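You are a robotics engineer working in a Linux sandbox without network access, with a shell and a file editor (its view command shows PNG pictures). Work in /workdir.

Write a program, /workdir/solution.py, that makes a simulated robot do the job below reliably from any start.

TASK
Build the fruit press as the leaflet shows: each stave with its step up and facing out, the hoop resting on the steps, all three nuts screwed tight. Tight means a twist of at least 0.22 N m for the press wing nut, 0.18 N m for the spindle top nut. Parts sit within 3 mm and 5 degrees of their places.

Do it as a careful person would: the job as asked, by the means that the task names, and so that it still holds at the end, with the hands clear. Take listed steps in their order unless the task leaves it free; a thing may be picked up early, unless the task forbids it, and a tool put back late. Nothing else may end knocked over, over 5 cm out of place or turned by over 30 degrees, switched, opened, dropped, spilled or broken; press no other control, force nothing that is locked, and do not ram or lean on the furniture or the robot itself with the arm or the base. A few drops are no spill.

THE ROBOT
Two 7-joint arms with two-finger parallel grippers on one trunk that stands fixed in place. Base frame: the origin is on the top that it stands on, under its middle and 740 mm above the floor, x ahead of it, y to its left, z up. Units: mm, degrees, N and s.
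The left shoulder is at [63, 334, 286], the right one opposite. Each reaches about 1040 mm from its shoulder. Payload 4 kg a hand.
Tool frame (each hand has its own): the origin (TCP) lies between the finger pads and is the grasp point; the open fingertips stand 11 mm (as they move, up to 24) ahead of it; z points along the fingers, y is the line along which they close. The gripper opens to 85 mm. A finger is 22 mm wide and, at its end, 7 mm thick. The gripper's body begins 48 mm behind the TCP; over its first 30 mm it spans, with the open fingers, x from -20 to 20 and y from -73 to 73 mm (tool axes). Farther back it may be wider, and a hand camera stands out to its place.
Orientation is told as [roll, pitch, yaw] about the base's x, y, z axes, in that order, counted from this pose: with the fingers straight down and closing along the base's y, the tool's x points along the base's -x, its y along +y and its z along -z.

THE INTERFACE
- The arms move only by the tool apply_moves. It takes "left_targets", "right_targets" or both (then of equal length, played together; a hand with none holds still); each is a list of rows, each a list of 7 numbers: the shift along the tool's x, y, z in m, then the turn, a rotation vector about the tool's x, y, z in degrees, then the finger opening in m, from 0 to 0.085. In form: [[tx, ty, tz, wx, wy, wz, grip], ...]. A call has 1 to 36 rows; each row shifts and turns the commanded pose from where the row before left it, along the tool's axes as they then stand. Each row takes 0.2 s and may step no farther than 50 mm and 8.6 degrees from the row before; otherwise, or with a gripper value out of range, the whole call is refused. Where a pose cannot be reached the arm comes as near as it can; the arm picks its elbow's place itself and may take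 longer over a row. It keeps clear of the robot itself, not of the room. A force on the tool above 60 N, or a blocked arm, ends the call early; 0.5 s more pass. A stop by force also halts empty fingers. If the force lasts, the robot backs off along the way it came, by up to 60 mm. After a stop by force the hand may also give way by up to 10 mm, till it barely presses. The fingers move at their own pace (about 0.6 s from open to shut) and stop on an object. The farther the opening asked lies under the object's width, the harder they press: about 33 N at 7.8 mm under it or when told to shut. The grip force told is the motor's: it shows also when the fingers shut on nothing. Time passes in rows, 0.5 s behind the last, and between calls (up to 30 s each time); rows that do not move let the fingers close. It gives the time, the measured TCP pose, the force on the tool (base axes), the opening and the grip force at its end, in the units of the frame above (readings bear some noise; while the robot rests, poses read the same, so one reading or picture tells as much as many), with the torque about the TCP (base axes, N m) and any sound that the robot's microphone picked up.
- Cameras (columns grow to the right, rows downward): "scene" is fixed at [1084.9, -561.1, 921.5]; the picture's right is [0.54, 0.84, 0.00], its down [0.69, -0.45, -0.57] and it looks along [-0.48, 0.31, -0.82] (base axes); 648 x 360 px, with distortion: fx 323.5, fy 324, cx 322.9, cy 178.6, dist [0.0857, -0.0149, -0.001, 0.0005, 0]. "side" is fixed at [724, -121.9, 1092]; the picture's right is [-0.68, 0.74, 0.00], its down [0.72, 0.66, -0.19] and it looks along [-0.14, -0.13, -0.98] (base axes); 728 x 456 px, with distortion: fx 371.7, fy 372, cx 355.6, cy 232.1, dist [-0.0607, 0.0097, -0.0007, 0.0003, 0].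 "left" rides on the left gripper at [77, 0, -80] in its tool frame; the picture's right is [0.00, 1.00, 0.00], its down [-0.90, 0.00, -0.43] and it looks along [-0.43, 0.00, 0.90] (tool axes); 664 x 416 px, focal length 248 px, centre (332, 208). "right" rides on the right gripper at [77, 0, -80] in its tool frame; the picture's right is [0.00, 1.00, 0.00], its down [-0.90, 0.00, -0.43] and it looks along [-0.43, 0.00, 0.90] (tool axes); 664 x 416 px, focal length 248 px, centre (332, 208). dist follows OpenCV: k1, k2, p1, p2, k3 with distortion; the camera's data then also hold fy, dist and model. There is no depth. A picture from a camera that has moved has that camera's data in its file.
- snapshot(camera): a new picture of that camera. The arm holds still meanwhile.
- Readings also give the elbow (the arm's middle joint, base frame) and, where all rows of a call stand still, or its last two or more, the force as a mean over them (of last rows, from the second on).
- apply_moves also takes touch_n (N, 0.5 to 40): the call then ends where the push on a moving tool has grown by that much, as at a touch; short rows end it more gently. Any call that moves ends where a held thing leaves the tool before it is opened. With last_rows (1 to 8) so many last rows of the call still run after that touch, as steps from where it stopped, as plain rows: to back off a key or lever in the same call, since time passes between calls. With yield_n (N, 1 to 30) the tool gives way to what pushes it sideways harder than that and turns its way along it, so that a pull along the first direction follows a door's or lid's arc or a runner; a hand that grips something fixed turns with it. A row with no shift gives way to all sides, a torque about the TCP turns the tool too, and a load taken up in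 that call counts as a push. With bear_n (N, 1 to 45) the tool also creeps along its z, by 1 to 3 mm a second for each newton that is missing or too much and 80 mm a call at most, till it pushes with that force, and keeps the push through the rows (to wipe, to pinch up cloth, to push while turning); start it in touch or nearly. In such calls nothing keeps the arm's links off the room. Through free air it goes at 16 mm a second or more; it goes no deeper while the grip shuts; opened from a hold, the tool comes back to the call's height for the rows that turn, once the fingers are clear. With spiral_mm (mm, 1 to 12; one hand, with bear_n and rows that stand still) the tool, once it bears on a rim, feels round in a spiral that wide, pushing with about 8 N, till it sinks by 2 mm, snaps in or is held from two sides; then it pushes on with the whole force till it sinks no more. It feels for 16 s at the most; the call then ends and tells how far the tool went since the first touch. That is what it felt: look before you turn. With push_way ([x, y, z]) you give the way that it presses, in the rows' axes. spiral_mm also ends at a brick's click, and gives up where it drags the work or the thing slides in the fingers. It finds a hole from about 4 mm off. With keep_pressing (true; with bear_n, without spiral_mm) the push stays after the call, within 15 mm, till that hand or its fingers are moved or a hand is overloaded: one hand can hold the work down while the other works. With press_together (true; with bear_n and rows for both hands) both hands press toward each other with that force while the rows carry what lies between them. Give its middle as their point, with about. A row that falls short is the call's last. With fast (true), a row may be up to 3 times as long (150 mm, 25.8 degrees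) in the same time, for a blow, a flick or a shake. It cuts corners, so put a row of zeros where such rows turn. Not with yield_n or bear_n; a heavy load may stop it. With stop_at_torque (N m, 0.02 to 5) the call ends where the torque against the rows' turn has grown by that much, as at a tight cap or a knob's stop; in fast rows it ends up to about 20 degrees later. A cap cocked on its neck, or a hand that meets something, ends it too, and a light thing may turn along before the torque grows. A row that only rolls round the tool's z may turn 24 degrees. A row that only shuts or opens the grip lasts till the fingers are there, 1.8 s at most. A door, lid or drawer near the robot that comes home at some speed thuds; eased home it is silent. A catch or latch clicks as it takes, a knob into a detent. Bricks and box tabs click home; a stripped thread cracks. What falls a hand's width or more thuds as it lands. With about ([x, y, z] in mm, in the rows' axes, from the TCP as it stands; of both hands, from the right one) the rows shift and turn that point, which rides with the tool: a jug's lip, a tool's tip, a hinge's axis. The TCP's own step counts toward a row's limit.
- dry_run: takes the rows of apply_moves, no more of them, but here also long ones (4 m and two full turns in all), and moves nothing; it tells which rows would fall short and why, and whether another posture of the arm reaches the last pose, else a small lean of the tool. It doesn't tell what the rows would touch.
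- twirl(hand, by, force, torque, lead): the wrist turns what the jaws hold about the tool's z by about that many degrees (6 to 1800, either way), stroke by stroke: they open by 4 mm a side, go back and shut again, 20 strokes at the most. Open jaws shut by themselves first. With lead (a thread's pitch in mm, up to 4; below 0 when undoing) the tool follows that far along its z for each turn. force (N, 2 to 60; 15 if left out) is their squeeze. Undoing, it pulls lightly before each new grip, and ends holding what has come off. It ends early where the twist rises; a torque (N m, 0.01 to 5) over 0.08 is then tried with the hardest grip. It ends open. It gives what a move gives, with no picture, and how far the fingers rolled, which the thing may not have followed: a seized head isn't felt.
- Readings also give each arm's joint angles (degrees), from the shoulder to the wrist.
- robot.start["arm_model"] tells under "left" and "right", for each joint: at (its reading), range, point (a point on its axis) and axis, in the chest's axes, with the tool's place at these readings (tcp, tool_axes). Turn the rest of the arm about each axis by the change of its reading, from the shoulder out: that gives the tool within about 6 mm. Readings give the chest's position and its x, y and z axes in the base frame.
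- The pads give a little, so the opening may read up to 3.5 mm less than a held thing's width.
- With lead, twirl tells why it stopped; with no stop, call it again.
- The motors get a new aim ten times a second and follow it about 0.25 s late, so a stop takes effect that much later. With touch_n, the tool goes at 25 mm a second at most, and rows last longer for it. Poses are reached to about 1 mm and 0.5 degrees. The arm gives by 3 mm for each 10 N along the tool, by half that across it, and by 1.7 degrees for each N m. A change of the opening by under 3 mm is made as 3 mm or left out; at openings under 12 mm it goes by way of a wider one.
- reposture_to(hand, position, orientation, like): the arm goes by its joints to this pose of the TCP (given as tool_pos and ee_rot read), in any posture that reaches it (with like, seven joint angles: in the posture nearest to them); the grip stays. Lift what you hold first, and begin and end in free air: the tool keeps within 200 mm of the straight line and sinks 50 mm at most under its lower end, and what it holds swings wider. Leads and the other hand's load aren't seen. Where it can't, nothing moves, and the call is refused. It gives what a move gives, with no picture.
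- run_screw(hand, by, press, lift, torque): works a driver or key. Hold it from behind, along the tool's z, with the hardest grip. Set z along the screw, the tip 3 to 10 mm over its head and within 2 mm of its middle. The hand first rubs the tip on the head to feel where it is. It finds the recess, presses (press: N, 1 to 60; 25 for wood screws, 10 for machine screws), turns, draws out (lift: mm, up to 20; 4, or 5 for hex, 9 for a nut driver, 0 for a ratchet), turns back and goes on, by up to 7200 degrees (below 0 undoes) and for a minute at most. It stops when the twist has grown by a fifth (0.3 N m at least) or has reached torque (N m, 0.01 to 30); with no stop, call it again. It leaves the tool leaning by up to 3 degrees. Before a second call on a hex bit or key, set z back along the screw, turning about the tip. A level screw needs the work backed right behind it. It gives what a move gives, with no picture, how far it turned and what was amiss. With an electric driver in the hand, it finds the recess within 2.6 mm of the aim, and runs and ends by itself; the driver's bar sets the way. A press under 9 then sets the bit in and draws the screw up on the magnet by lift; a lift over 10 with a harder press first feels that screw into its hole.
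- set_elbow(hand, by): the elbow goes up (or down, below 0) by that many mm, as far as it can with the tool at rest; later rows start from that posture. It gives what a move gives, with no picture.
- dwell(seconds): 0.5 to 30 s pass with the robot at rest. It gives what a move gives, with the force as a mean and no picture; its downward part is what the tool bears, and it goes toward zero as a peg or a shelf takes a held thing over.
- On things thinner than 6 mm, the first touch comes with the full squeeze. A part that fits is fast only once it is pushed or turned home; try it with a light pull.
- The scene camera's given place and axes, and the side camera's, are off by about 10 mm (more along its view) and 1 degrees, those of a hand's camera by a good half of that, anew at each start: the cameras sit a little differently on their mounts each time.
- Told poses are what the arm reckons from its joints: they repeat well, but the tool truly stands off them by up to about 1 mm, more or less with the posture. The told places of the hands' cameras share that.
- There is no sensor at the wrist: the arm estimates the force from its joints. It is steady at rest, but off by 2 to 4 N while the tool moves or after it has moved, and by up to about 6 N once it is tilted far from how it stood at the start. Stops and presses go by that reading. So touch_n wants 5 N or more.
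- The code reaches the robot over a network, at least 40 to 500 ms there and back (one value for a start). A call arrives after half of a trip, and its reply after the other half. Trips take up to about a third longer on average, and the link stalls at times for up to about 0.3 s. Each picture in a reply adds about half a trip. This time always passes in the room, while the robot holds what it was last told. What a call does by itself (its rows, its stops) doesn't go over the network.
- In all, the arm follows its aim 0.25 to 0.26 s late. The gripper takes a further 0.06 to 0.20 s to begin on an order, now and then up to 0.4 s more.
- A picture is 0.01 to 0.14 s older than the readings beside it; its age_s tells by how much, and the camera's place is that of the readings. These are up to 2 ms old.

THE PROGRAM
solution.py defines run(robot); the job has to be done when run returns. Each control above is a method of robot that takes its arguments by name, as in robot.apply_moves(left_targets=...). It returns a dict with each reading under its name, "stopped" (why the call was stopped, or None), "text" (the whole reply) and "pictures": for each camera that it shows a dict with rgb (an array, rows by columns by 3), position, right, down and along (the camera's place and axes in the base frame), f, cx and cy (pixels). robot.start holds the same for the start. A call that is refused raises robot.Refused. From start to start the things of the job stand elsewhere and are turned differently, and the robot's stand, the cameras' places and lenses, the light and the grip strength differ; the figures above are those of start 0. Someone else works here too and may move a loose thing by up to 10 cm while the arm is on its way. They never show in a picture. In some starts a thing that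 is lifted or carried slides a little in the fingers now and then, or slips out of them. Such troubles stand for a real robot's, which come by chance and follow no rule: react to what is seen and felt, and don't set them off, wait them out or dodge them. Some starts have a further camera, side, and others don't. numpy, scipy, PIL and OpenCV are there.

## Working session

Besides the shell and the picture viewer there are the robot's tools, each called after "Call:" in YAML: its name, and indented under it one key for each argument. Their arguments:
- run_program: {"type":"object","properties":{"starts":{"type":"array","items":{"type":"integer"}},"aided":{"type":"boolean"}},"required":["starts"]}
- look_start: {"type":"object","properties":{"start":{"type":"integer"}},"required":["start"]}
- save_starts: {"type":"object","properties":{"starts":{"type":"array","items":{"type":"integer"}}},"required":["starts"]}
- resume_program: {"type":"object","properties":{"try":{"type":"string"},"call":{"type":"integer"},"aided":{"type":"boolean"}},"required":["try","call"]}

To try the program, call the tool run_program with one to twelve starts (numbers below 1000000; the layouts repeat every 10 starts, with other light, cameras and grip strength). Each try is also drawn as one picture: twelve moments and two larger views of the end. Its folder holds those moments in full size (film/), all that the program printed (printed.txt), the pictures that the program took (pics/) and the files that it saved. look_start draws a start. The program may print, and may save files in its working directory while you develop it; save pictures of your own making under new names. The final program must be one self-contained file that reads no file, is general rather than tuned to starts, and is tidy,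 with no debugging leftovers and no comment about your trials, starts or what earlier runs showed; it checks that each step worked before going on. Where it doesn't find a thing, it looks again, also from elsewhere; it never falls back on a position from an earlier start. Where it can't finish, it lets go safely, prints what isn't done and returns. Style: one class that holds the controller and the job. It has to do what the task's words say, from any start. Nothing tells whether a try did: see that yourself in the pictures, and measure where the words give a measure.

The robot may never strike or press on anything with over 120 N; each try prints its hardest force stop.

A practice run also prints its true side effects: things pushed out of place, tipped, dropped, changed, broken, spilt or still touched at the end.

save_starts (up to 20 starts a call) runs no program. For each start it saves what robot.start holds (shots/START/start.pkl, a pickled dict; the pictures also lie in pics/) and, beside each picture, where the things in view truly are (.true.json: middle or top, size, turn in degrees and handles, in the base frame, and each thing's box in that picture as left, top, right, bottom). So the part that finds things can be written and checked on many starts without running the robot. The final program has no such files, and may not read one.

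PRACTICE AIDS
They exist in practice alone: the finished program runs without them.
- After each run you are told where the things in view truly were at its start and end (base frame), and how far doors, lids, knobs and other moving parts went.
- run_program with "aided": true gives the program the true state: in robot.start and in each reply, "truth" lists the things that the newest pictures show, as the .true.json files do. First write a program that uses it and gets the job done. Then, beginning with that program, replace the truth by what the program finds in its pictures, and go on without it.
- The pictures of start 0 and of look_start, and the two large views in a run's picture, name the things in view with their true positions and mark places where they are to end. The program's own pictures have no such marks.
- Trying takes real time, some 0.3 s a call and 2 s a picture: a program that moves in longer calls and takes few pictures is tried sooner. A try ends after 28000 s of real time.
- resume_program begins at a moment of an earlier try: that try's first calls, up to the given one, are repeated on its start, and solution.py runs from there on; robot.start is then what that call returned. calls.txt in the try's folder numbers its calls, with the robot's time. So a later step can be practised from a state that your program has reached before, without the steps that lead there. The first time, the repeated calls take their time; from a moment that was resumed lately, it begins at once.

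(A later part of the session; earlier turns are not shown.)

```bash
cd /workdir; cat src/c_vision.py src/d_arm.py
```

```text
# ---------------------------------------------------------------- pictures
#
# A view holds a picture, its camera's pose (x right, y down, z along the view),
# its lens, and a mask of the pixels that the robot's own fingers leave free.

# The share of a shape's edges that has to show: of a thing that is expected there, of one that is sought,
# and to end the search.
SEEN, FOUND, CLEAR = 0.25, 0.33, 0.45


def make_view(picture, mount=np.eye(4), table=None):
    rgb = picture["rgb"]
    told = frame(picture["position"], picture["along"], picture["right"])
    lab = cv2.cvtColor(rgb.astype(np.float32) / 255, cv2.COLOR_RGB2Lab)
    return Record(rgb=rgb, lab=cv2.GaussianBlur(lab, (0, 0), 0.6), told=told, pose=told @ mount,
                  focal=np.array([picture["f"], picture.get("fy", picture["f"])]),
                  centre=np.array([picture["cx"], picture["cy"]]) - 0.5,
                  dist=np.asarray(picture.get("dist", np.zeros(5)), float),
                  free=np.ones(rgb.shape[:2], np.uint8), slopes={}, table=table)


def project(view, points):
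    local = place(inverse(view.pose), points)
    flat = local[..., :2] / np.maximum(local[..., 2:], 1.0)
    if view.dist.any():
        r2 = np.minimum((flat ** 2).sum(axis=-1, keepdims=True), 2.0)
        flat = flat * (1 + view.dist[0] * r2 + view.dist[1] * r2 ** 2)
    return np.where(local[..., 2:] > 1, flat * view.focal + view.centre, -1e4)


def sample(image, pixels, smooth=cv2.INTER_LINEAR):
    """The image at these pixels, zero outside."""
    flat = pixels.reshape(-1, 2).astype(np.float32)
    padded = np.zeros((len(flat) // 1024 + 1, 1024, 2), np.float32)
    padded.reshape(-1, 2)[:len(flat)] = np.clip(flat, -100, 5000)
    values = cv2.remap(image, padded, None, smooth)
    return values.reshape(-1, *image.shape[2:])[:len(flat)].reshape(pixels.shape[:-1] + image.shape[2:])


def in_sight(view, pixels, border=3):
    size = np.array(view.free.shape[::-1])
    inside = ((pixels > border) & (pixels < size - 1 - border)).all(axis=-1)
    return inside & (sample(view.free, pixels, cv2.INTER_NEAREST) > 0)


def edge_pixels(view, points, ways):
    """Pixels of edge points, the normals of the edges there, and how many pixels a millimetre of them takes."""
    pixels = project(view, points)
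    along = (project(view, points + 0.2 * ways) - pixels) / 0.2
    return pixels, unit(along[..., ::-1] * (-1, 1)), np.linalg.norm(along, axis=-1)


def find_edges(view, pixels, normals, reach):
    """Offset along each normal to the likeliest edge within reach pixels, and its contrast."""
    steps = np.arange(-2 * np.ceil(reach) - 3, 2 * np.ceil(reach) + 4) / 2
    along = np.stack([normals[:, 1], -normals[:, 0]], axis=1)
    scan = pixels[:, None] + steps[:, None] * normals[:, None]
    profile = sum(sample(view.lab, scan + k * along[:, None], cv2.INTER_CUBIC) for k in (-1, 0, 1)) / 3
    slope = np.linalg.norm(profile[:, 2:] - profile[:, :-2], axis=2)
    before, middle, after = slope[:, :-2], slope[:, 1:-1], slope[:, 2:]
    steps = steps[2:-2]
    peak = (middle >= before) & (middle > after) & in_sight(view, scan[:, 2:-2])
    merit = np.where(peak, np.sqrt(middle) * np.exp(-(steps / reach) ** 2), 0)
    best = np.arange(len(pixels)), merit.argmax(axis=1)
    a, b, c = before[best], middle[best], after[best]
    offset = steps[best[1]] + 0.25 * np.clip((c - a) / np.maximum(2 * b - a - c, 1e-6), -1, 1)
    return offset, np.where(merit[best] > 0, b, 0)


def fit(s, T, views, spread, reaches=(8, 5, 3, 2, 1.5, 1.5), others=(), axes=None):
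    """Move the shape from pose T till its edges lie on those in the views.

    spread is how far the pose may be off, along and about the axes of the pose `axes` (by default
    the shape's own); 0 holds that freedom fixed. The result has the pose, the number of edge points
    and the share of them that found an edge. In that share the edges that look large count most,
    and it is less for a shape that others mostly hide.
    """
    spread = np.asarray(spread, float)
    axes = T if axes is None else axes
    grip = inverse(axes) @ T
    x = np.zeros(6)

    def pose(x):
        return axes @ shift(*x[:3] * spread[:3]) @ turn(x[3:] * spread[3:]) @ grip

    for reach in reaches:
        now, nudged, measures = pose(x), [pose(x + 1e-3 * e) for e in np.eye(6)], []
        for view in views:
            points, ways = visible_edges(s, now, view.pose[:3, 3], others)
            pixels, normals, scales = edge_pixels(view, place(now, points), ways @ now[:3, :3].T)
            points, pixels, normals, scales = (v[in_sight(view, pixels)] for v in (points, pixels, normals, scales))
            slopes = [((project(view, place(n, points)) - pixels) * normals).sum(axis=1) / 1e-3 for n in nudged]
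            measures.append((np.stack(slopes, axis=1), *find_edges(view, pixels, normals, reach), scales))
        slope, offset, contrast, scale = map(np.concatenate, zip(*measures))
        count = len(offset)
        if count < 8:
            return Record(pose=T, share=0.0, count=count)
        trust = contrast ** 2 / (contrast ** 2 + 3.0 ** 2)
        step = np.zeros(6)
        for width in (0.6, 0.4, 0.3, 0.3):
            weight = trust / (1 + ((offset - slope @ step) / (width * reach)) ** 2) ** 2
            normal = slope.T * weight @ slope + np.eye(6)
            step = np.linalg.solve(normal, slope.T @ (weight * offset) - x)
        x = x + step
    hits = count * np.average(trust * np.exp(-((offset - slope @ step) / 0.8) ** 2), weights=scale ** 2)
    unhidden = sum(in_sight(view, project(view, place(now, visible_edges(s, now, view.pose[:3, 3])[0]))).sum()
                   for view in views if others)
    return Record(pose=pose(x), share=float(hits / max(count, 0.45 * unhidden, 40)), count=count)


def slope_map(view, blur):
    """Per pixel, the products of the colour slopes, scaled so that a clear edge counts 1."""
    if blur not in view.slopes:
        gx, gy = (cv2.Sobel(view.lab, cv2.CV_32F, *d, scale=0.125) for d in ((1, 0), (0, 1)))
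        xx, xy, yy = ((a * b).sum(axis=2) for a, b in ((gx, gx), (gx, gy), (gy, gy)))
        products = np.dstack([xx - yy, 2 * xy]) * (view.free / (xx + yy + 3.0 ** 2))[..., None]
        view.slopes[blur] = cv2.GaussianBlur(products.astype(np.float32), (0, 0), blur) * np.float32(1 + 0.6 * blur)
    return view.slopes[blur]


def in_the_way(others, views, centre, radius):
    """Those of the shapes and poses that may hide a ball from these views."""
    sight = np.concatenate([np.linspace((*centre, radius), (*view.pose[:3, 3], 0), 30) for view in views])
    return [(s, T) for s, T in others if gaps_to(s, T, sight[None], 8)[0] < 8]


def sweep(s, poses, shifts, views, blur, others=()):
    """Score each pose at each shift by how well the shape's edges run along those in the views."""
    scores = np.zeros((len(poses), len(shifts)))
    for i, T in enumerate(poses):
        total = 1e-6
        for view in views:
            points, ways = visible_edges(s, T, view.pose[:3, 3], others, most=130)
            points = place(T, points)
            n = edge_pixels(view, points, ways @ T[:3, :3].T)[1]
            pixels = project(view, points + shifts[:, None])
            doubled = np.c_[n[:, 0] ** 2 - n[:, 1] ** 2, 2 * n[:, 0] * n[:, 1]]
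            scores[i] += (sample(slope_map(view, blur), pixels) * doubled).sum(axis=(1, 2))
            total = total + in_sight(view, pixels).sum(axis=1) + 20
        scores[i] /= total
    return scores


def likeliest(fits):
    return max(fits, key=lambda result: result.share)


def search(s, poses, shifts, views, blur, spread, others=(), keep=6, axes=None):
    """The best fit from among the best of these poses and shifts."""
    middle, size = (hulls(s).low + hulls(s).high) / 2, distance(hulls(s).low, hulls(s).high) / 2
    others = in_the_way(others, views, place(poses[0], middle), size + np.abs(shifts).max())
    scores = sweep(s, poses, shifts, views, blur, others)
    results = []
    for i in np.argsort(-scores.max(axis=1))[:keep]:
        T = shift(*shifts[scores[i].argmax()]) @ poses[i]
        pivot = shift(*place(T, middle)) if axes is None else axes
        results.append(fit(s, T, views, spread, (2.5 * blur, 1.7 * blur, 3, 2, 1.5), others, pivot))
    return likeliest(results)


# A colour is told by the limits of log(red / green), log(green / blue) and log(brightness),
# each less that of the table top in the same camera.
COLOURS = {
    "red": ((0.3, 3), (-0.5, 0.25), (-3, 1)),
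    "oak": ((0.07, 0.45), (0.16, 0.55), (-1.7, 0.3)),
    "brass": ((-0.3, 0.45), (0.52, 4), (-2, 1)),
    "blue": ((-0.5, -0.1), (-0.45, -0.1), (-1.2, 0.3)),
    "iron": ((-0.24, 0), (-0.28, -0.03), (-2.5, -0.45)),
    "black": ((-0.16, 0.2), (-0.3, 0.06), (-5, -1.0)),
    "white": ((-0.2, -0.025), (-0.22, -0.065), (-0.5, 1))}


def shades(rgb):
    return np.log(rgb + np.float32(4)) @ np.array([(1, 0, 1 / 3), (-1, 1, 1 / 3), (0, -1, 1 / 3)], np.float32)


def table_shade(views):
    """The shade of the table top, which is most of what is bright in front of the robot."""
    pixels = [project(view, grid(330, 15) + 330 * X) for view in views]
    seen = np.concatenate([shades(sample(view.rgb, p))[in_sight(view, p)] for view, p in zip(views, pixels)])
    return np.median(seen[seen[:, 2] > np.median(seen[:, 2]) - 0.15], axis=0)


def colour_map(view, colour):
    """For each pixel, from 0 to 1, whether it has this colour."""
    low, high = np.array(COLOURS[colour], np.float32).T
    shade = shades(cv2.GaussianBlur(view.rgb, (0, 0), 0.7)) - view.table
    return np.clip(np.minimum(shade - low, high - shade).min(axis=2) / 0.06 + 0.5, 0, 1)


def favouring(view, colour):
    """The view, with the edges that touch this colour counting most in a sweep."""
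    near = cv2.dilate(cv2.blur(colour_map(view, colour), (3, 3)), np.ones((7, 7)))
    return altered(view, free=view.free * (0.25 + 0.75 * near), slopes={})


def uncovered(view, solids):
    """The view's free pixels, less those that these solids cover."""
    free = view.free.copy()
    for solid in solids:
        pixels = project(view, solid)
        pixels = pixels[pixels[:, 0] > -1e4]
        if len(pixels) > 2:
            cv2.fillConvexPoly(free, cv2.convexHull(np.int32(np.round(pixels))), 0)
    return cv2.erode(free, np.ones((3, 3)))


def sightings(thing, views, area, heights, known):
    """Points in the area where the views agree on the thing's colour, which no known thing accounts for."""
    step = max(thing.girth / 5, np.ptp(area[:, :2], axis=0).max() / 260)
    plane = np.dstack(np.meshgrid(*[np.arange(v.min(), v.max(), step) for v in area.T[:2]], 0))
    width = 2 * round(thing.girth / step) + 1
    disc = cv2.GaussianBlur(np.pad(cv2.getStructuringElement(cv2.MORPH_ELLIPSE, (width, width)), 2) * 1.0, (0, 0), 1)
    colours = [colour_map(view, thing.colour) for view in views]
    solids = [(place(t.pose, solid), t.colour == thing.colour) for t in known for solid in t.shape.solids]
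    layers = []
    for z in heights:
        covers = [solid if alike else np.maximum(solid, (-1e4, -1e4, z)) for solid, alike in solids
                  if alike or solid[:, 2].max() > z + 3]
        sums = np.zeros((*plane.shape[:2], 3))
        for view, colour in zip(views, colours):
            free = uncovered(view, covers)
            seen = sample(np.dstack([colour * free, free]), project(view, plane + z * Z))
            seen = cv2.filter2D(seen, -1, disc / disc.sum(), borderType=cv2.BORDER_CONSTANT)
            sums += np.dstack([seen, np.sqrt(np.maximum(seen[..., 0] * seen[..., 1], 0))])
        agreed = (sums[..., 2] / (sums[..., 1] + 0.3)) ** 2
        around = cv2.blur(agreed, (3 * width, 3 * width), borderType=cv2.BORDER_REPLICATE)
        layers.append(agreed - around if thing.tumbles else agreed)
    merit, best = np.max(layers, axis=0) * (outside(area, plane) < 0), np.argmax(layers, axis=0)
    peaks = np.argwhere((merit == ndimage.maximum_filter(merit, width)) & (merit > max(0.02, 0.12 * merit.max())))
    return [plane[i, j] + heights[best[i, j]] * Z for i, j in sorted(peaks, key=lambda peak: -merit[tuple(peak)])]


def tint(thing, pose, views, others):
    """How much of the thing at this pose has its colour, in the view that shows that best."""
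    points = np.vstack([(solid + solid.mean(axis=0)) / 2 for solid in thing.shape.solids])
    points, shares = place(pose, points[np.linalg.norm(points - thing.middle, axis=1) < thing.girth]), []
    for view in views:
        pixels = project(view, points)
        free = np.all([in_sight(view, pixels), *(~hidden(s, T, view.pose[:3, 3], points) for s, T in others)], axis=0)
        if free.sum() > 3:
            shares.append(sample(colour_map(view, thing.colour), pixels[free]).mean())
    return max(shares, default=1.0)


def pixel_size(views, point):
    return np.median([distance(view.pose[:3, 3], point) / view.focal[0] for view in views])


def weighed(part, result, views, others):
    """The fit, counting less where the part would be sunk in others, afloat, or, if it is small, off its colour."""
    core = np.array([[(*place(result.pose, solid.mean(axis=0)), 0) for solid in part.shape.solids]])
    skin = place_balls(result.pose[None], outline_balls(part.shape))
    depth = -min([core[0, :, 2].min(), *(gaps_to(s, T, core, 1)[0] for s, T in others)])
    afloat = min([skin[0, :, 2].min(), *(gaps_to(s, T, skin, 30)[0] for s, T in others)])
    belief = 1 - max(depth, afloat / 2 - 2 * pixel_size(views, result.pose[:3, 3])) / 12
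    if part.girth < 20:
        belief = min(belief, 3 * tint(part, result.pose, views, others))
    return Record(pose=result.pose, share=result.share * np.clip(belief, 0.4, 1), count=result.count)


def match(thing, s, point, turns, views, others):
    """The best fit of the thing's shape s, in one of these turns, with the middle of its colour near the point."""
    views = [view for view in views if in_sight(view, project(view, point + grid(thing.girth, thing.girth))).any()]
    poses = [shift(*point) @ R @ shift(*-thing.middle) for R in turns]
    if not views:
        return Record(pose=poses[0], share=0.0, count=0)
    pixel = pixel_size(views, point)
    doubt = max(0.4 * thing.girth, thing.slack) + 4 * pixel + 3
    blur = int(np.clip(round(max(doubt / 7, thing.radius / 20) / pixel), 2, 4))
    step = 1.6 * blur * pixel
    if thing.tumbles:
        shifts, spread = grid(doubt, step, both_ways(0, max(1.5 * step, 0.3 * thing.girth))), (4, 4, 4, 8, 8, 8)
    else:
        poses, shifts, spread = [lifted(T, -T[2, 3]) for T in poses], grid(thing.girth, step), (9, 9, 0, 0, 0, 4)
    best = search(s, poses, shifts, [favouring(view, thing.colour) for view in views], blur, spread, others)
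    rivals = [fit(s, best.pose @ T, views, spread, (3, 2, 1.5), others, shift(*point)) for T in thing.lookalikes]
    best = likeliest([best, *rivals])
    return weighed(thing, best, views, others) if thing.tumbles else best


# ---------------------------------------------------------------- arms and hands

HANDS = ("right", "left")
OTHER = dict(zip(HANDS, HANDS[::-1]))
DOWN = np.diag([-1.0, 1.0, -1.0, 1.0])
CAMERA = frame([77, 0, -80], [-0.43, 0, 0.90], Y)
WIDE = 85.0
ARM_LENGTH, NEAREST, FARTHEST = 1040.0, 258.0, 722.0

# Farther than this from the base, the rack and the mat, unseen things may stand this high.
WORK_RADIUS, UNSEEN_HEIGHT = 500.0, 290.0


def make_arm(start, hand):
    """The arm's joint points, joint axes and tool pose with all joints at zero."""
    model = start["arm_model"][hand]
    chest = frame(start["chest position"], start["chest axes"][2], start["chest axes"][0])
    arm = Record(points=place(chest, model["point"]), axes=unit(model["axis"]) @ chest[:3, :3].T,
                 tool=chest @ frame(model["tcp"], model["tool_axes"][2], model["tool_axes"][0]))
    tools, points, axes = arm_chain(arm, -np.array([model["at"]]))
    return Record(points=points[0], axes=axes[0], tool=tools[0], limits=np.array(model["range"]),
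                  wrist=place(inverse(tools[0]), points[0, 5]))


def arm_chain(arm, postures):
    """Tool poses, joint points and joint axes for rows of joint angles."""
    angles = np.radians(postures)[..., None, None]
    cross = np.cross(np.eye(3), arm.axes[:, None])
    links = np.tile(np.eye(4), (len(postures), 7, 1, 1))
    links[..., :3, :3] += np.sin(angles) * cross + (1 - np.cos(angles)) * (cross @ cross)
    links[..., :3, 3] = arm.points - np.einsum("njab,jb->nja", links[..., :3, :3], arm.points)
    for j in range(1, 7):
        links[:, j] = links[:, j - 1] @ links[:, j]
    points, axes = (np.einsum("njab,jb->nja", links[..., :3, :3], v) for v in (arm.points, arm.axes))
    return links[:, 6] @ arm.tool, points + links[..., :3, 3], axes


def follow(arm, postures, goals, rounds=2):
    """Postures that reach the goals with the least joint motion, as the robot chooses them."""
    for _ in range(rounds):
        tools, points, axes = arm_chain(arm, postures)
        left = goals[:, :3, :3] @ tools[:, :3, :3].transpose(0, 2, 1)
        error = np.c_[(goals - tools)[:, :3, 3] / 1000, (left - left.transpose(0, 2, 1))[:, [2, 0, 1], [1, 2, 0]] / 2]
        slopes = np.dstack([np.cross(axes, tools[:, None, :3, 3] - points) / 1000, axes])
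        normal = slopes.transpose(0, 2, 1) @ slopes + 1e-5 * np.eye(6)
        postures = postures + np.degrees(slopes @ np.linalg.solve(normal, error[..., None]))[..., 0]
    return postures


def track(arm, posture, way):
    postures = []
    for goal in way:
        posture = follow(arm, posture[None], goal[None])[0]
        postures.append(posture)
    return np.array(postures)


def stretch(arm, tools):
    """From the shoulder to the wrist, for each tool pose."""
    return tools[:, :3, :3] @ arm.wrist + tools[:, :3, 3] - arm.points[1]


def elbow_up(arm, tools):
    """The postures that reach these tool poses with the elbow at its highest."""
    def zyz(R):
        return np.degrees(np.c_[np.arctan2(R[:, 1, 2], R[:, 0, 2]), np.arccos(np.clip(R[:, 2, 2], -1, 1)),
                                np.arctan2(R[:, 2, 1], -R[:, 2, 0])])

    upper, fore = distance(arm.points[3], arm.points[1]), distance(arm.points[5], arm.points[3])
    out = stretch(arm, tools)
    span = np.clip(np.linalg.norm(out, axis=1), upper - fore + 1, upper + fore - 1)
    lift = np.degrees(np.arccos((upper ** 2 + span ** 2 - fore ** 2) / (2 * upper * span)))
    bend = np.degrees(np.arccos((span ** 2 - upper ** 2 - fore ** 2) / (2 * upper * fore)))
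    lean = np.degrees(np.arctan2(np.hypot(out[:, 0], out[:, 1]), out[:, 2])) - lift
    slew = np.degrees(np.arctan2(out[:, 1], out[:, 0]))
    forearm = Rotation.from_euler("ZY", np.c_[slew, lean + bend], degrees=True).as_matrix()
    wrist = zyz(forearm.transpose(0, 2, 1) @ tools[:, :3, :3] @ arm.tool[:3, :3].T)
    senses = np.sign(arm.axes.sum(axis=1))
    return follow(arm, np.c_[slew, lean, 0 * slew, bend, wrist] * senses, tools)


def leeway(arm, postures):
    """Degrees that each posture keeps from the joints' ends, from reaching backward and from singular postures."""
    ends = np.minimum(postures - arm.limits[:, 0], arm.limits[:, 1] - postures) * (1, 1, 1, 2, 1, 1.5, 1)
    slew, lean, swivel, elbow, _, wrist, _ = postures.T
    return np.min([ends.min(axis=1), 120 - np.abs(slew), 105 - np.abs(swivel), elbow - 10, wrist - 12,
                   np.hypot(lean, np.abs(swivel) - 90) - 15], axis=0)


def within_reach(arm, tools, nearest, farthest):
    """The poses, slid level toward or away from the shoulder till the arm reaches them."""
    out = stretch(arm, tools)
    flat = np.hypot(out[:, 0], out[:, 1])
    least, most = (np.sqrt(np.maximum(r ** 2 - out[:, 2] ** 2, 170 ** 2)) for r in (nearest, farthest))
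    tools = tools.copy()
    tools[:, :2, 3] += out[:, :2] * (np.clip(flat, least, most) / flat - 1)[:, None]
    return tools


def arm_balls(arm, postures):
    """Balls along the upper arm and the forearm, for each posture."""
    points = arm_chain(arm, postures)[1]
    shares = np.linspace(0.2, 1, 9)[:, None]
    centres = np.hstack([points[:, [a]] + shares * (points[:, [b]] - points[:, [a]]) for a, b in ((1, 3), (3, 5))])
    return np.dstack([centres, np.full(centres.shape[:2], 52.0)])


def fingertip(gap):
    """How far the fingertips stand ahead of the TCP; they swing forward as they shut."""
    return np.sqrt(57.5 ** 2 - (gap / 2 - 5.7) ** 2) - 33


def hand_balls(gap):
    """Balls that fill the gripper, its camera and the wrist, in the tool's frame."""
    def fill(radius, xs, a, b, count):
        return [(x, y, z, radius) for x in xs for y, z in np.linspace(a, b, count)]

    y, tip = gap / 2, fingertip(gap)
    finger = np.array(
        fill(0.5, (-10.5, 0, 10.5), (y + 0.5, tip - 0.5), (y + 6, tip - 0.5), 2)
        + fill(3.25, (-7.75, 0, 7.75), (y + 3.25, tip - 3.25), (y + 3.25, tip - 35), 7)
        + fill(3.5, (-7.5, 0, 7.5), (y + 7, tip - 9), (y + 10, tip - 35), 5)
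        + fill(7, (-7, 7), (y + 12, tip - 40), (y + 25, tip - 51), 3)
        + fill(7, (-5, 5), (y + 25, tip - 51), (55 + gap / 12, -63 - gap / 3.5), 5)
        + fill(6.5, (-13, 0, 13), (y + 7.6, tip - 44.5), (13, -77), 6)
        + fill(10, (-10, 10), (8, -68), (45, -72), 4)
        + fill(22, (-9, 9), (0, -100), (20, -100), 2))
    body = (fill(43, (0,), (0, -128), (0, -310), 7) + fill(43, (45,), (0, -148), (0, -165), 2)
            + fill(26, (50, 83), (0, -104), (0, -104), 1) + fill(20, (-37,), (0, -98), (0, -118), 2))
    return np.vstack([finger, finger * (1, -1, 1, 1), body])


def outline_balls(s, spacing=7.0):
    """Small balls over a shape's corners, edges and rods."""
    rods = [np.linspace(cone[[0, 1, 2, 6]], cone[[3, 4, 5, 7]], 8)[1:-1] for cone in s.cones if cone[6] < 14]
    points = np.vstack([corners(s), s.edges[:, 0]])
    points = points[np.unique(np.round(points / spacing), axis=0, return_index=True)[1]]
    return np.vstack([np.c_[points, np.full(len(points), 1.0)], *rods])


def mask_fingers(view, gap):
    """Mark the pixels of a hand camera's view that its own gripper covers."""
    balls = hand_balls(gap)
    centres = place(view.told @ inverse(CAMERA), balls[:, :3])
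    depths = place(inverse(view.pose), centres)[:, 2]
    for pixel, depth, ball in zip(project(view, centres), depths, balls):
        if ball[3] < 15 and depth > 15:
            cv2.circle(view.free, np.int32(np.round(pixel)), int(view.focal[0] * (ball[3] + 1.8) / depth + 1), 0, -1)


def pad_shape():
    """The edges of the wide open finger pads that the hand's own camera sees, in the tool's frame."""
    inner, near, far, tip, root = 43.05, 10.7, -11.3, 12.1, -25.5
    side = [(near, inner + y, z) for y, z in ((1.5, tip - 3.1), (6.75, tip - 3.1), (6.75, root), (1.5, root))]
    lines = [*zip(side, side[1:] + side[:1]), ((8, inner, tip), (-8.5, inner, tip)),
             ((far, inner, tip - 6), (far, inner, root + 1)), ((far, inner, root), (far, inner + 4, root))]
    edges = np.concatenate([line(a, b, X, X, 1.0)[1:-1] for a, b in lines])
    return shape(np.concatenate([edges, edges * (1, -1, 1)]), solids=box(1, 1, root - 2, root - 1).solids)


def find_mount(view):
    """How a hand camera sits off its told place, judged by where it sees the open fingers."""
    view, pads = altered(view, pose=CAMERA, free=np.ones_like(view.free), slopes={}), pad_shape()
    depths = [shift(*depth * CAMERA[:3, 2]) for depth in range(-39, 40, 3)]
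    shifts = grid(20, 1.5) @ CAMERA[:3, :3].T
    depth, across = divmod(sweep(pads, depths, shifts, [view], 2).argmax(), len(shifts))
    pose = shift(*shifts[across]) @ depths[depth]
    for reaches in ((5, 3, 2, 1.5), (1.5, 1.2)):
        pose = fit(pads, pose, [view], (3, 3, 3, 1, 1, 1), reaches).pose
    return inverse(CAMERA) @ inverse(pose) @ CAMERA


def middle_pose(poses):
    middle = np.median([(*T[:3, 3], *rotation_vector(T)) for T in poses], axis=0)
    return shift(*middle[:3]) @ turn(middle[3:])


def trim_mount(mount, views, scene):
    """The mount, turned about the finger pads till the views agree with the scene's shape."""
    pads, errors, weights = shift(z=-7), [], []
    for view in views:
        axes = view.told @ inverse(CAMERA) @ pads
        result = fit(scene, np.eye(4), [view], (0, 0, 0, 0.3, 0.3, 0.3), (3, 2, 1.5), axes=axes)
        errors.append(rotation_vector(inverse(axes) @ result.pose @ axes))
        weights.append(result.share * result.count + 1e-6)
    error = about(pads[:3, 3], turn(np.average(errors, axis=0, weights=weights)))
    return inverse(CAMERA) @ inverse(error) @ CAMERA @ mount


def overview_poses(arm, slew):
    """Tool poses from which the hand's camera sees the table from high above, the inmost two first."""
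    side, poses = -np.sign(arm.points[1, 1]), []
    for azimuth, radius, roll, slant in ((55, 480, -70, 0), (55, 470, 80, 0), (25, 560, 0, 20), (-5, 430, 80, 0),
                                         (20, 400, 0, -15), (-5, 450, -70, 0)):
        out = heading(side * (azimuth + slew))
        eye = arm.points[1] * (1, 1, 0) + radius * out + 490 * Z
        poses.append(frame(eye, np.tan(np.radians(slant)) * out - Z, heading(bearing(out) + side * roll - 90)))
    return within_reach(arm, np.array(poses) @ inverse(CAMERA), 300, 700)


def rest_pose(arm):
    azimuth = 35 * np.sign(arm.points[1, 1])
    return shift(*arm.points[1, :2], 400) @ turn(Z, azimuth) @ shift(400) @ turn(Z, 180) @ DOWN


def rest_posture(arm):
    return elbow_up(arm, rest_pose(arm)[None])


def stroke(tool):
    """From this tool pose half a turn to the right, and back to the middle of it."""
    return [tool @ turn(Z, angle) for angle in (90, 180, 90)]
```

```bash
cd /workdir; cat src/d_grips.py
```

```text
# ---------------------------------------------------------------- the things, and how to know, hold and fit them

LIFT, PUSH = 30.0, 48.0


def make_thing(name, s, colour=None, middle=(0, 0, 0), girth=0, rests=(), tumbles=(), lookalikes=(), slack=0):
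    """A thing on the table.

    Its colour shows within `girth` of the point `middle`, on a long thing `slack` farther. It mostly lies in one of
    the turns `rests`, and after a fall in any of `tumbles`; `lookalikes` are turns that change its looks but little.
    While it has a carrier, it rides along at the pose `berth` in the carrier's frame.
    """
    return Record(name=name, shape=s, colour=colour, middle=np.array(middle, float), girth=girth, rests=rests,
                  tumbles=tumbles, lookalikes=[about(middle, R) for R in lookalikes], pose=None, carrier=None,
                  berth=None, slack=slack, radius=np.linalg.norm(corners(s)[:, :2], axis=1).max())


def make_part(thing, grips, twins, stands, seat, first_touch, lift, cradles=(), torque=0, rack=None, berth=None,
              release=0):
    """A thing that goes into the press, at the pose `seat` in the base's frame.

    It is let go `release` above its seat, is brought `lift` above that place and meets the press `first_touch`
    above it; a nut is tightened to `torque`. Its twins are the turns that leave it as it was, its stands the
    ways to set it down on the table, its cradles the places on the rack where it lies without rolling. Leads are
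    poses where it may lie, and it is `sure` while its pose needs no closer look; views are the last close looks
    at it, and tries counts the moves planned since it last came up with the hand.
    """
    vars(thing).update(grips=grips, twins=np.array([about(thing.middle, R) for R in twins]), cradles=cradles,
                       stands=[grounded(thing.shape, T) for T in stands], seat=seat, first_touch=first_touch,
                       lift=lift, release=release, torque=torque, tight=not torque, carrier=rack, berth=berth,
                       leads=[], sure=bool(rack), views=[], tries=0)
    return thing


def pinches(centre, closing, approach, width, tilts, bites, slides=(0,), spare=7.0, steepest=180, cost=0.0):
    """Grips across `closing`, tilted about it, whose fingertips pass the centre by each bite.

    A grip holds the tool's pose in the part's frame. Deep grips amid the pads cost least.
    Those tilted by no more than `steepest` are final: they will do for fitting the part.
    """
    grips = []
    for tilt, bite, slide, side in product(tilts, bites, slides, (1, -1)):
        z = turn(closing, tilt)[:3, :3] @ approach
        x = np.cross(side * closing, z)
        grips.append(Record(pose=frame(np.add(centre, (bite - fingertip(width)) * z + slide * x), z, x), width=width,
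                            opening=min(width + 2 * spare, WIDE), rough=False,
                            cost=cost + (max(bites) - bite) / (np.ptp(bites) + 2) * 2 + abs(slide) * 0.15,
                            final=abs(tilt) <= steepest and (steepest > 0 or slide == 0)))
    return grips


def rough_grips(part):
    """Grips from all sides on the part as it lies. Those cost least that meet it deep and at opposite points."""
    grips, balls = [], outline_balls(part.shape, 2)
    for R in attitudes(10, spun(15, 180)):
        axes = (inverse(part.pose) @ R @ DOWN)[:3, :3]
        points = (balls[:, :3] - part.middle) @ axes
        for slide, bite in product(both_ways(0, 8, 15), (6, 3, 0)) if R[2, 2] > 0.45 else ():
            between = (np.abs(points[:, 0] - slide) < 11.5) & (points[:, 2] < bite)
            if between.sum() > 8:
                reaches = [side * points[between, 1] + balls[between, 3] - 1 for side in (1, -1)]
                a, b = (points[between][reach > reach.max() - 1.5].mean(axis=0) for reach in reaches)
                width = 2 * np.ceil((reaches[0].max() + reaches[1].max()) / 2)
                cost = (4 * np.hypot(*(a - b)[::2]) / max(width, 4) + abs(slide) / 10
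                        + max(0, 5 - bite + max(a[2], b[2])) / 2)
                if cost < 3.5 and width < 60:
                    centre = part.middle + axes @ (slide, (reaches[0].max() - reaches[1].max()) / 2, 0)
                    grips += pinches(centre, axes[:, 1], axes[:, 2], width, (0,), (bite,), (0,), 4, -1, cost)
    for grip in grips:
        grip.rough = True
    return grips


def push_grips(part, way):
    """Grips without width that put the shut fingertips just behind the part, to push it this way."""
    points, middle, fingers, grips = corners(part.shape, part.pose), middle_of(part), hand_balls(0), []
    rear = middle + ((points - middle) @ way).min() * way
    for tool in (R @ DOWN for R in attitudes(24, spun(45)) if R[2, 2] > 0.6):
        lowest = (fingers[:, :3] @ tool[2, :3] - fingers[:, 3]).min()
        for back, height in product((-6, 0, 6, 12, 18), (3, 6.5, 10)):
            x, y, _ = rear - back * way - fingertip(0) * tool[:3, 2]
            pose = inverse(part.pose) @ shift(x, y, points[:, 2].min() + height - lowest) @ tool
            grips.append(Record(pose=pose, width=0, opening=0, cost=back / 10 + height / 2))
    return grips


def combined(first, then):
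    return [B @ A for A, B in product(first, then)]


def leans(axis, *angles):
    return [turn(axis, angle) for angle in angles]


def make_fixtures():
    return [make_thing("base", base_shape(), "red", (0, 0, 30), 90, spun(10), lookalikes=leans(Z, 180)),
            make_thing("rack", rack_shape(), "blue", (0, -5, MAT_TOP), 135, spun(8)),
            make_thing("mat", box(270, 280, 0, MAT_TOP, step=6), "blue", (0, 0, MAT_TOP), 135, spun(5, 180)),
            make_thing("leaflet", leaflet_shape(), "white", (0, 76, 132), 150, spun(6))]


def make_ring():
    """Gripped near an ear, the ring is apt to twist in the fingers."""
    thing = make_thing("ring", ring_shape(), "iron", (0, 0, 12), 62, spun(9, 180), attitudes(20, spun(20, 180)),
                       spun(36, 180)[1:])
    grips = [grip for a in range(36, 145, 9) for grip in pinches(
        50.8 * heading(a) + 11 * Z, heading(a), -Z, 24.5, both_ways(0, 10, 18, 26, 34), (8, 6, 4, 2), spare=8,
        cost=max(abs(a - 90) - 36, 0) / 3)]
    return make_part(thing, grips, spun(180), spun(30, 180), shift(z=PAN_FLOOR), POST_TOP - PAN_FLOOR, 190)


def make_stave(rack, berth):
    lying = combined(combined(spun(90, 180), leans(X, 90)), spun(10, 180))
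    thing = make_thing("stave", stave_shape(), "oak", (0, 0, 51), 22, spun(15, 180) + lying,
                       attitudes(15, spun(45, 180)), [turn(axis, 180) for axis in (X, Y, Z)], 28)
    grips = pinches((0, 0, 80), Y, -Z, 12, both_ways(0, 8, 16, 24, 32), (22, 14, 7), both_ways(0, 4), spare=6)
    for closing, width in ((X, 24), (Y, 12)):
        grips += pinches((0, 0, 66), closing, -Z, width, both_ways(45, 60), (5, 2), both_ways(0, 7), 6, -1, 2)
    return make_part(thing, grips, spun(360), spun(30), None, RING_HEIGHT, 110, rack=rack, berth=berth)


def make_hoop():
    """Only a deep grip keeps the hoop level. The inner finger then ends on the staves, just before the hoop is home."""
    thing = make_thing("hoop", tube(52, 55.8, 0, HOOP_HEIGHT), "red", (0, 0, HOOP_HEIGHT / 2), 60, spun(360),
                       attitudes(15, spun(360)))
    grips = [grip for bites, cost in (((12.5,), 0), ((8, 4), 3)) for grip in pinches(
        (53.5, 0, 22), X, -Z, 4, both_ways(0, 10, 20, 30, 40), bites, steepest=20, cost=cost)]
    return make_part(thing, grips, combined(spun(20), leans(X, 0, 180)), spun(360), shift(z=PAN_FLOOR + STAVE_STEP),
                     STAVE_HEIGHT - STAVE_STEP - 7, 88, release=7)


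def make_plunger():
    thing = make_thing("plunger", plunger_shape(), "oak", (0, 0, 15), 39, spun(360) + combined(leans(X, 9), spun(45)),
                       attitudes(12, spun(360)))
    grips = (pinches((0, 0, 82), Y, -Z, 26, both_ways(0, 15, 30, 40, 50, 60), (14, 9), spare=6, steepest=15)
             + pinches((0, 0, 50), Y, -Z, 26, both_ways(45, 60, 75), (12, 7), steepest=-1, cost=2))
    return make_part(thing, grips, spun(20), spun(360), shift(z=PAN_FLOOR), STAVE_STEP + HOOP_HEIGHT, 185)


def make_beam(rack):
    thing = make_thing("beam", beam_shape(), "oak", (0, 0, 8), 40, combined(leans(X, 0, 90, -90), spun(6, 180)),
                       attitudes(20, spun(15, 180)))
    grips = [grip for closing in (X, Y)
             for grip in pinches((0, 0, 66), closing, -Z, 10, both_ways(0, 10, 20, 30), (4.5,), spare=10)]
    grips += pinches((0, 0, 42), X, -Z, 16.2, both_ways(45, 60, 75), (9, 5), steepest=-1, cost=2)
    return make_part(thing, grips, spun(180), [], shift(z=POST_SHOULDER), 36, 55, [RACK_REST], 0, rack, RACK_REST)


def make_wing_nut(x):
    thing = make_thing("wing nut", wing_nut_shape(), "brass", (0, 0, 10), 16,
                       combined(leans(X, 90), spun(20)) + spun(20, 180), attitudes(20, spun(20, 180)))
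    wing_tips = pinches((0, 0, 15.5), X, -Z, 42, range(-170, 181, 10), (9, 6, 4, 2.5), both_ways(0, 4, 7.5), steepest=0)
    between_wings = pinches((0, 0, 8.6), Z, -Y, 17.2, range(-60, 61, 10), (6.5, 4, 2), (0,), 5, -1, 1.5)
    hub_faces = pinches((0, 0, 5.5), Z, -Y, 11, range(-50, 51, 10), (-2, -3.6), both_ways(0, 4, 7), 5, -1, 4.5)
    cradles = [shift(*slot[:2, 3], RAIL_TOP + 6.3) @ lean @ turn(Z, 90) @ shift(z=-5.5)
               for slot in RACK_SLOTS for lean in leans(Y, 90, -90)]
    return make_part(thing, wing_tips + between_wings + hub_faces, spun(180),
                     combined(leans(X, *both_ways(0, 18, 90)), spun(30, 180)), shift(x, 0, POST_SHOULDER + BEAM_HEIGHT),
                     POST_TOP - POST_SHOULDER - BEAM_HEIGHT, 45, cradles, 0.48)


def make_bar():
    thing = make_thing("bar", bar_shape(), "red", (0, 0, BAR_HEIGHT / 2), 15,
                       combined(combined(leans(X, 0, 90), leans(Y, 0, 14, -14)), spun(10, 180)),
                       combined(combined(leans(X, 0, 45, 90, 135), leans(Y, 0, 12, 24, 36, 48)), spun(10)))
    grips = (pinches((0, 0, 6), Y, -Z, 27.6, both_ways(0, 15, 30), (4, 2))
             + pinches((0, 9, 6), X, -Z, 27.6, (-30, -45, -60), (4, 2, 0), both_ways(0, 4, 7), 6, -1, 2))
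    return make_part(thing, grips, combined(spun(180), leans(X, 0, 180)), spun(30, 180),
                     shift(z=POST_SHOULDER + SQUARE_FOOT), SPINDLE_TOP - SQUARE_FOOT, 45)


def make_top_nut():
    lying = combined(leans(X, 90), spun(20))
    thing = make_thing("top nut", top_nut_shape(), "black", (0, 0, 11), 13, spun(360) + lying,
                       attitudes(20, spun(360)), leans(X, 180))
    grips = pinches((0, 0, 11), Y, -Z, 27, range(-165, 181, 15), (6, 3.5, 1), both_ways(0, 3, 7), steepest=0)
    return make_part(thing, grips, spun(30), spun(360) + combined(leans(X, 15, 90), spun(60)),
                     shift(z=POST_SHOULDER + SQUARE_FOOT + BAR_HEIGHT),
                     SPINDLE_TOP - SQUARE_FOOT - BAR_HEIGHT, 45, torque=0.3)


def heights_of(part):
    """How high the middle of the part may be, lying or standing."""
    return sorted({10, 22, max(22, part.middle[2] + 6)})


def is_round(part):
    return len(part.twins) > 10


def turning_grip(nut):
    return min((grip for grip in nut.grips if grip.final), key=lambda grip: grip.pose[2, 3])


def middle_of(thing, pose=None):
    return place(thing.pose if pose is None else pose, thing.middle)
```

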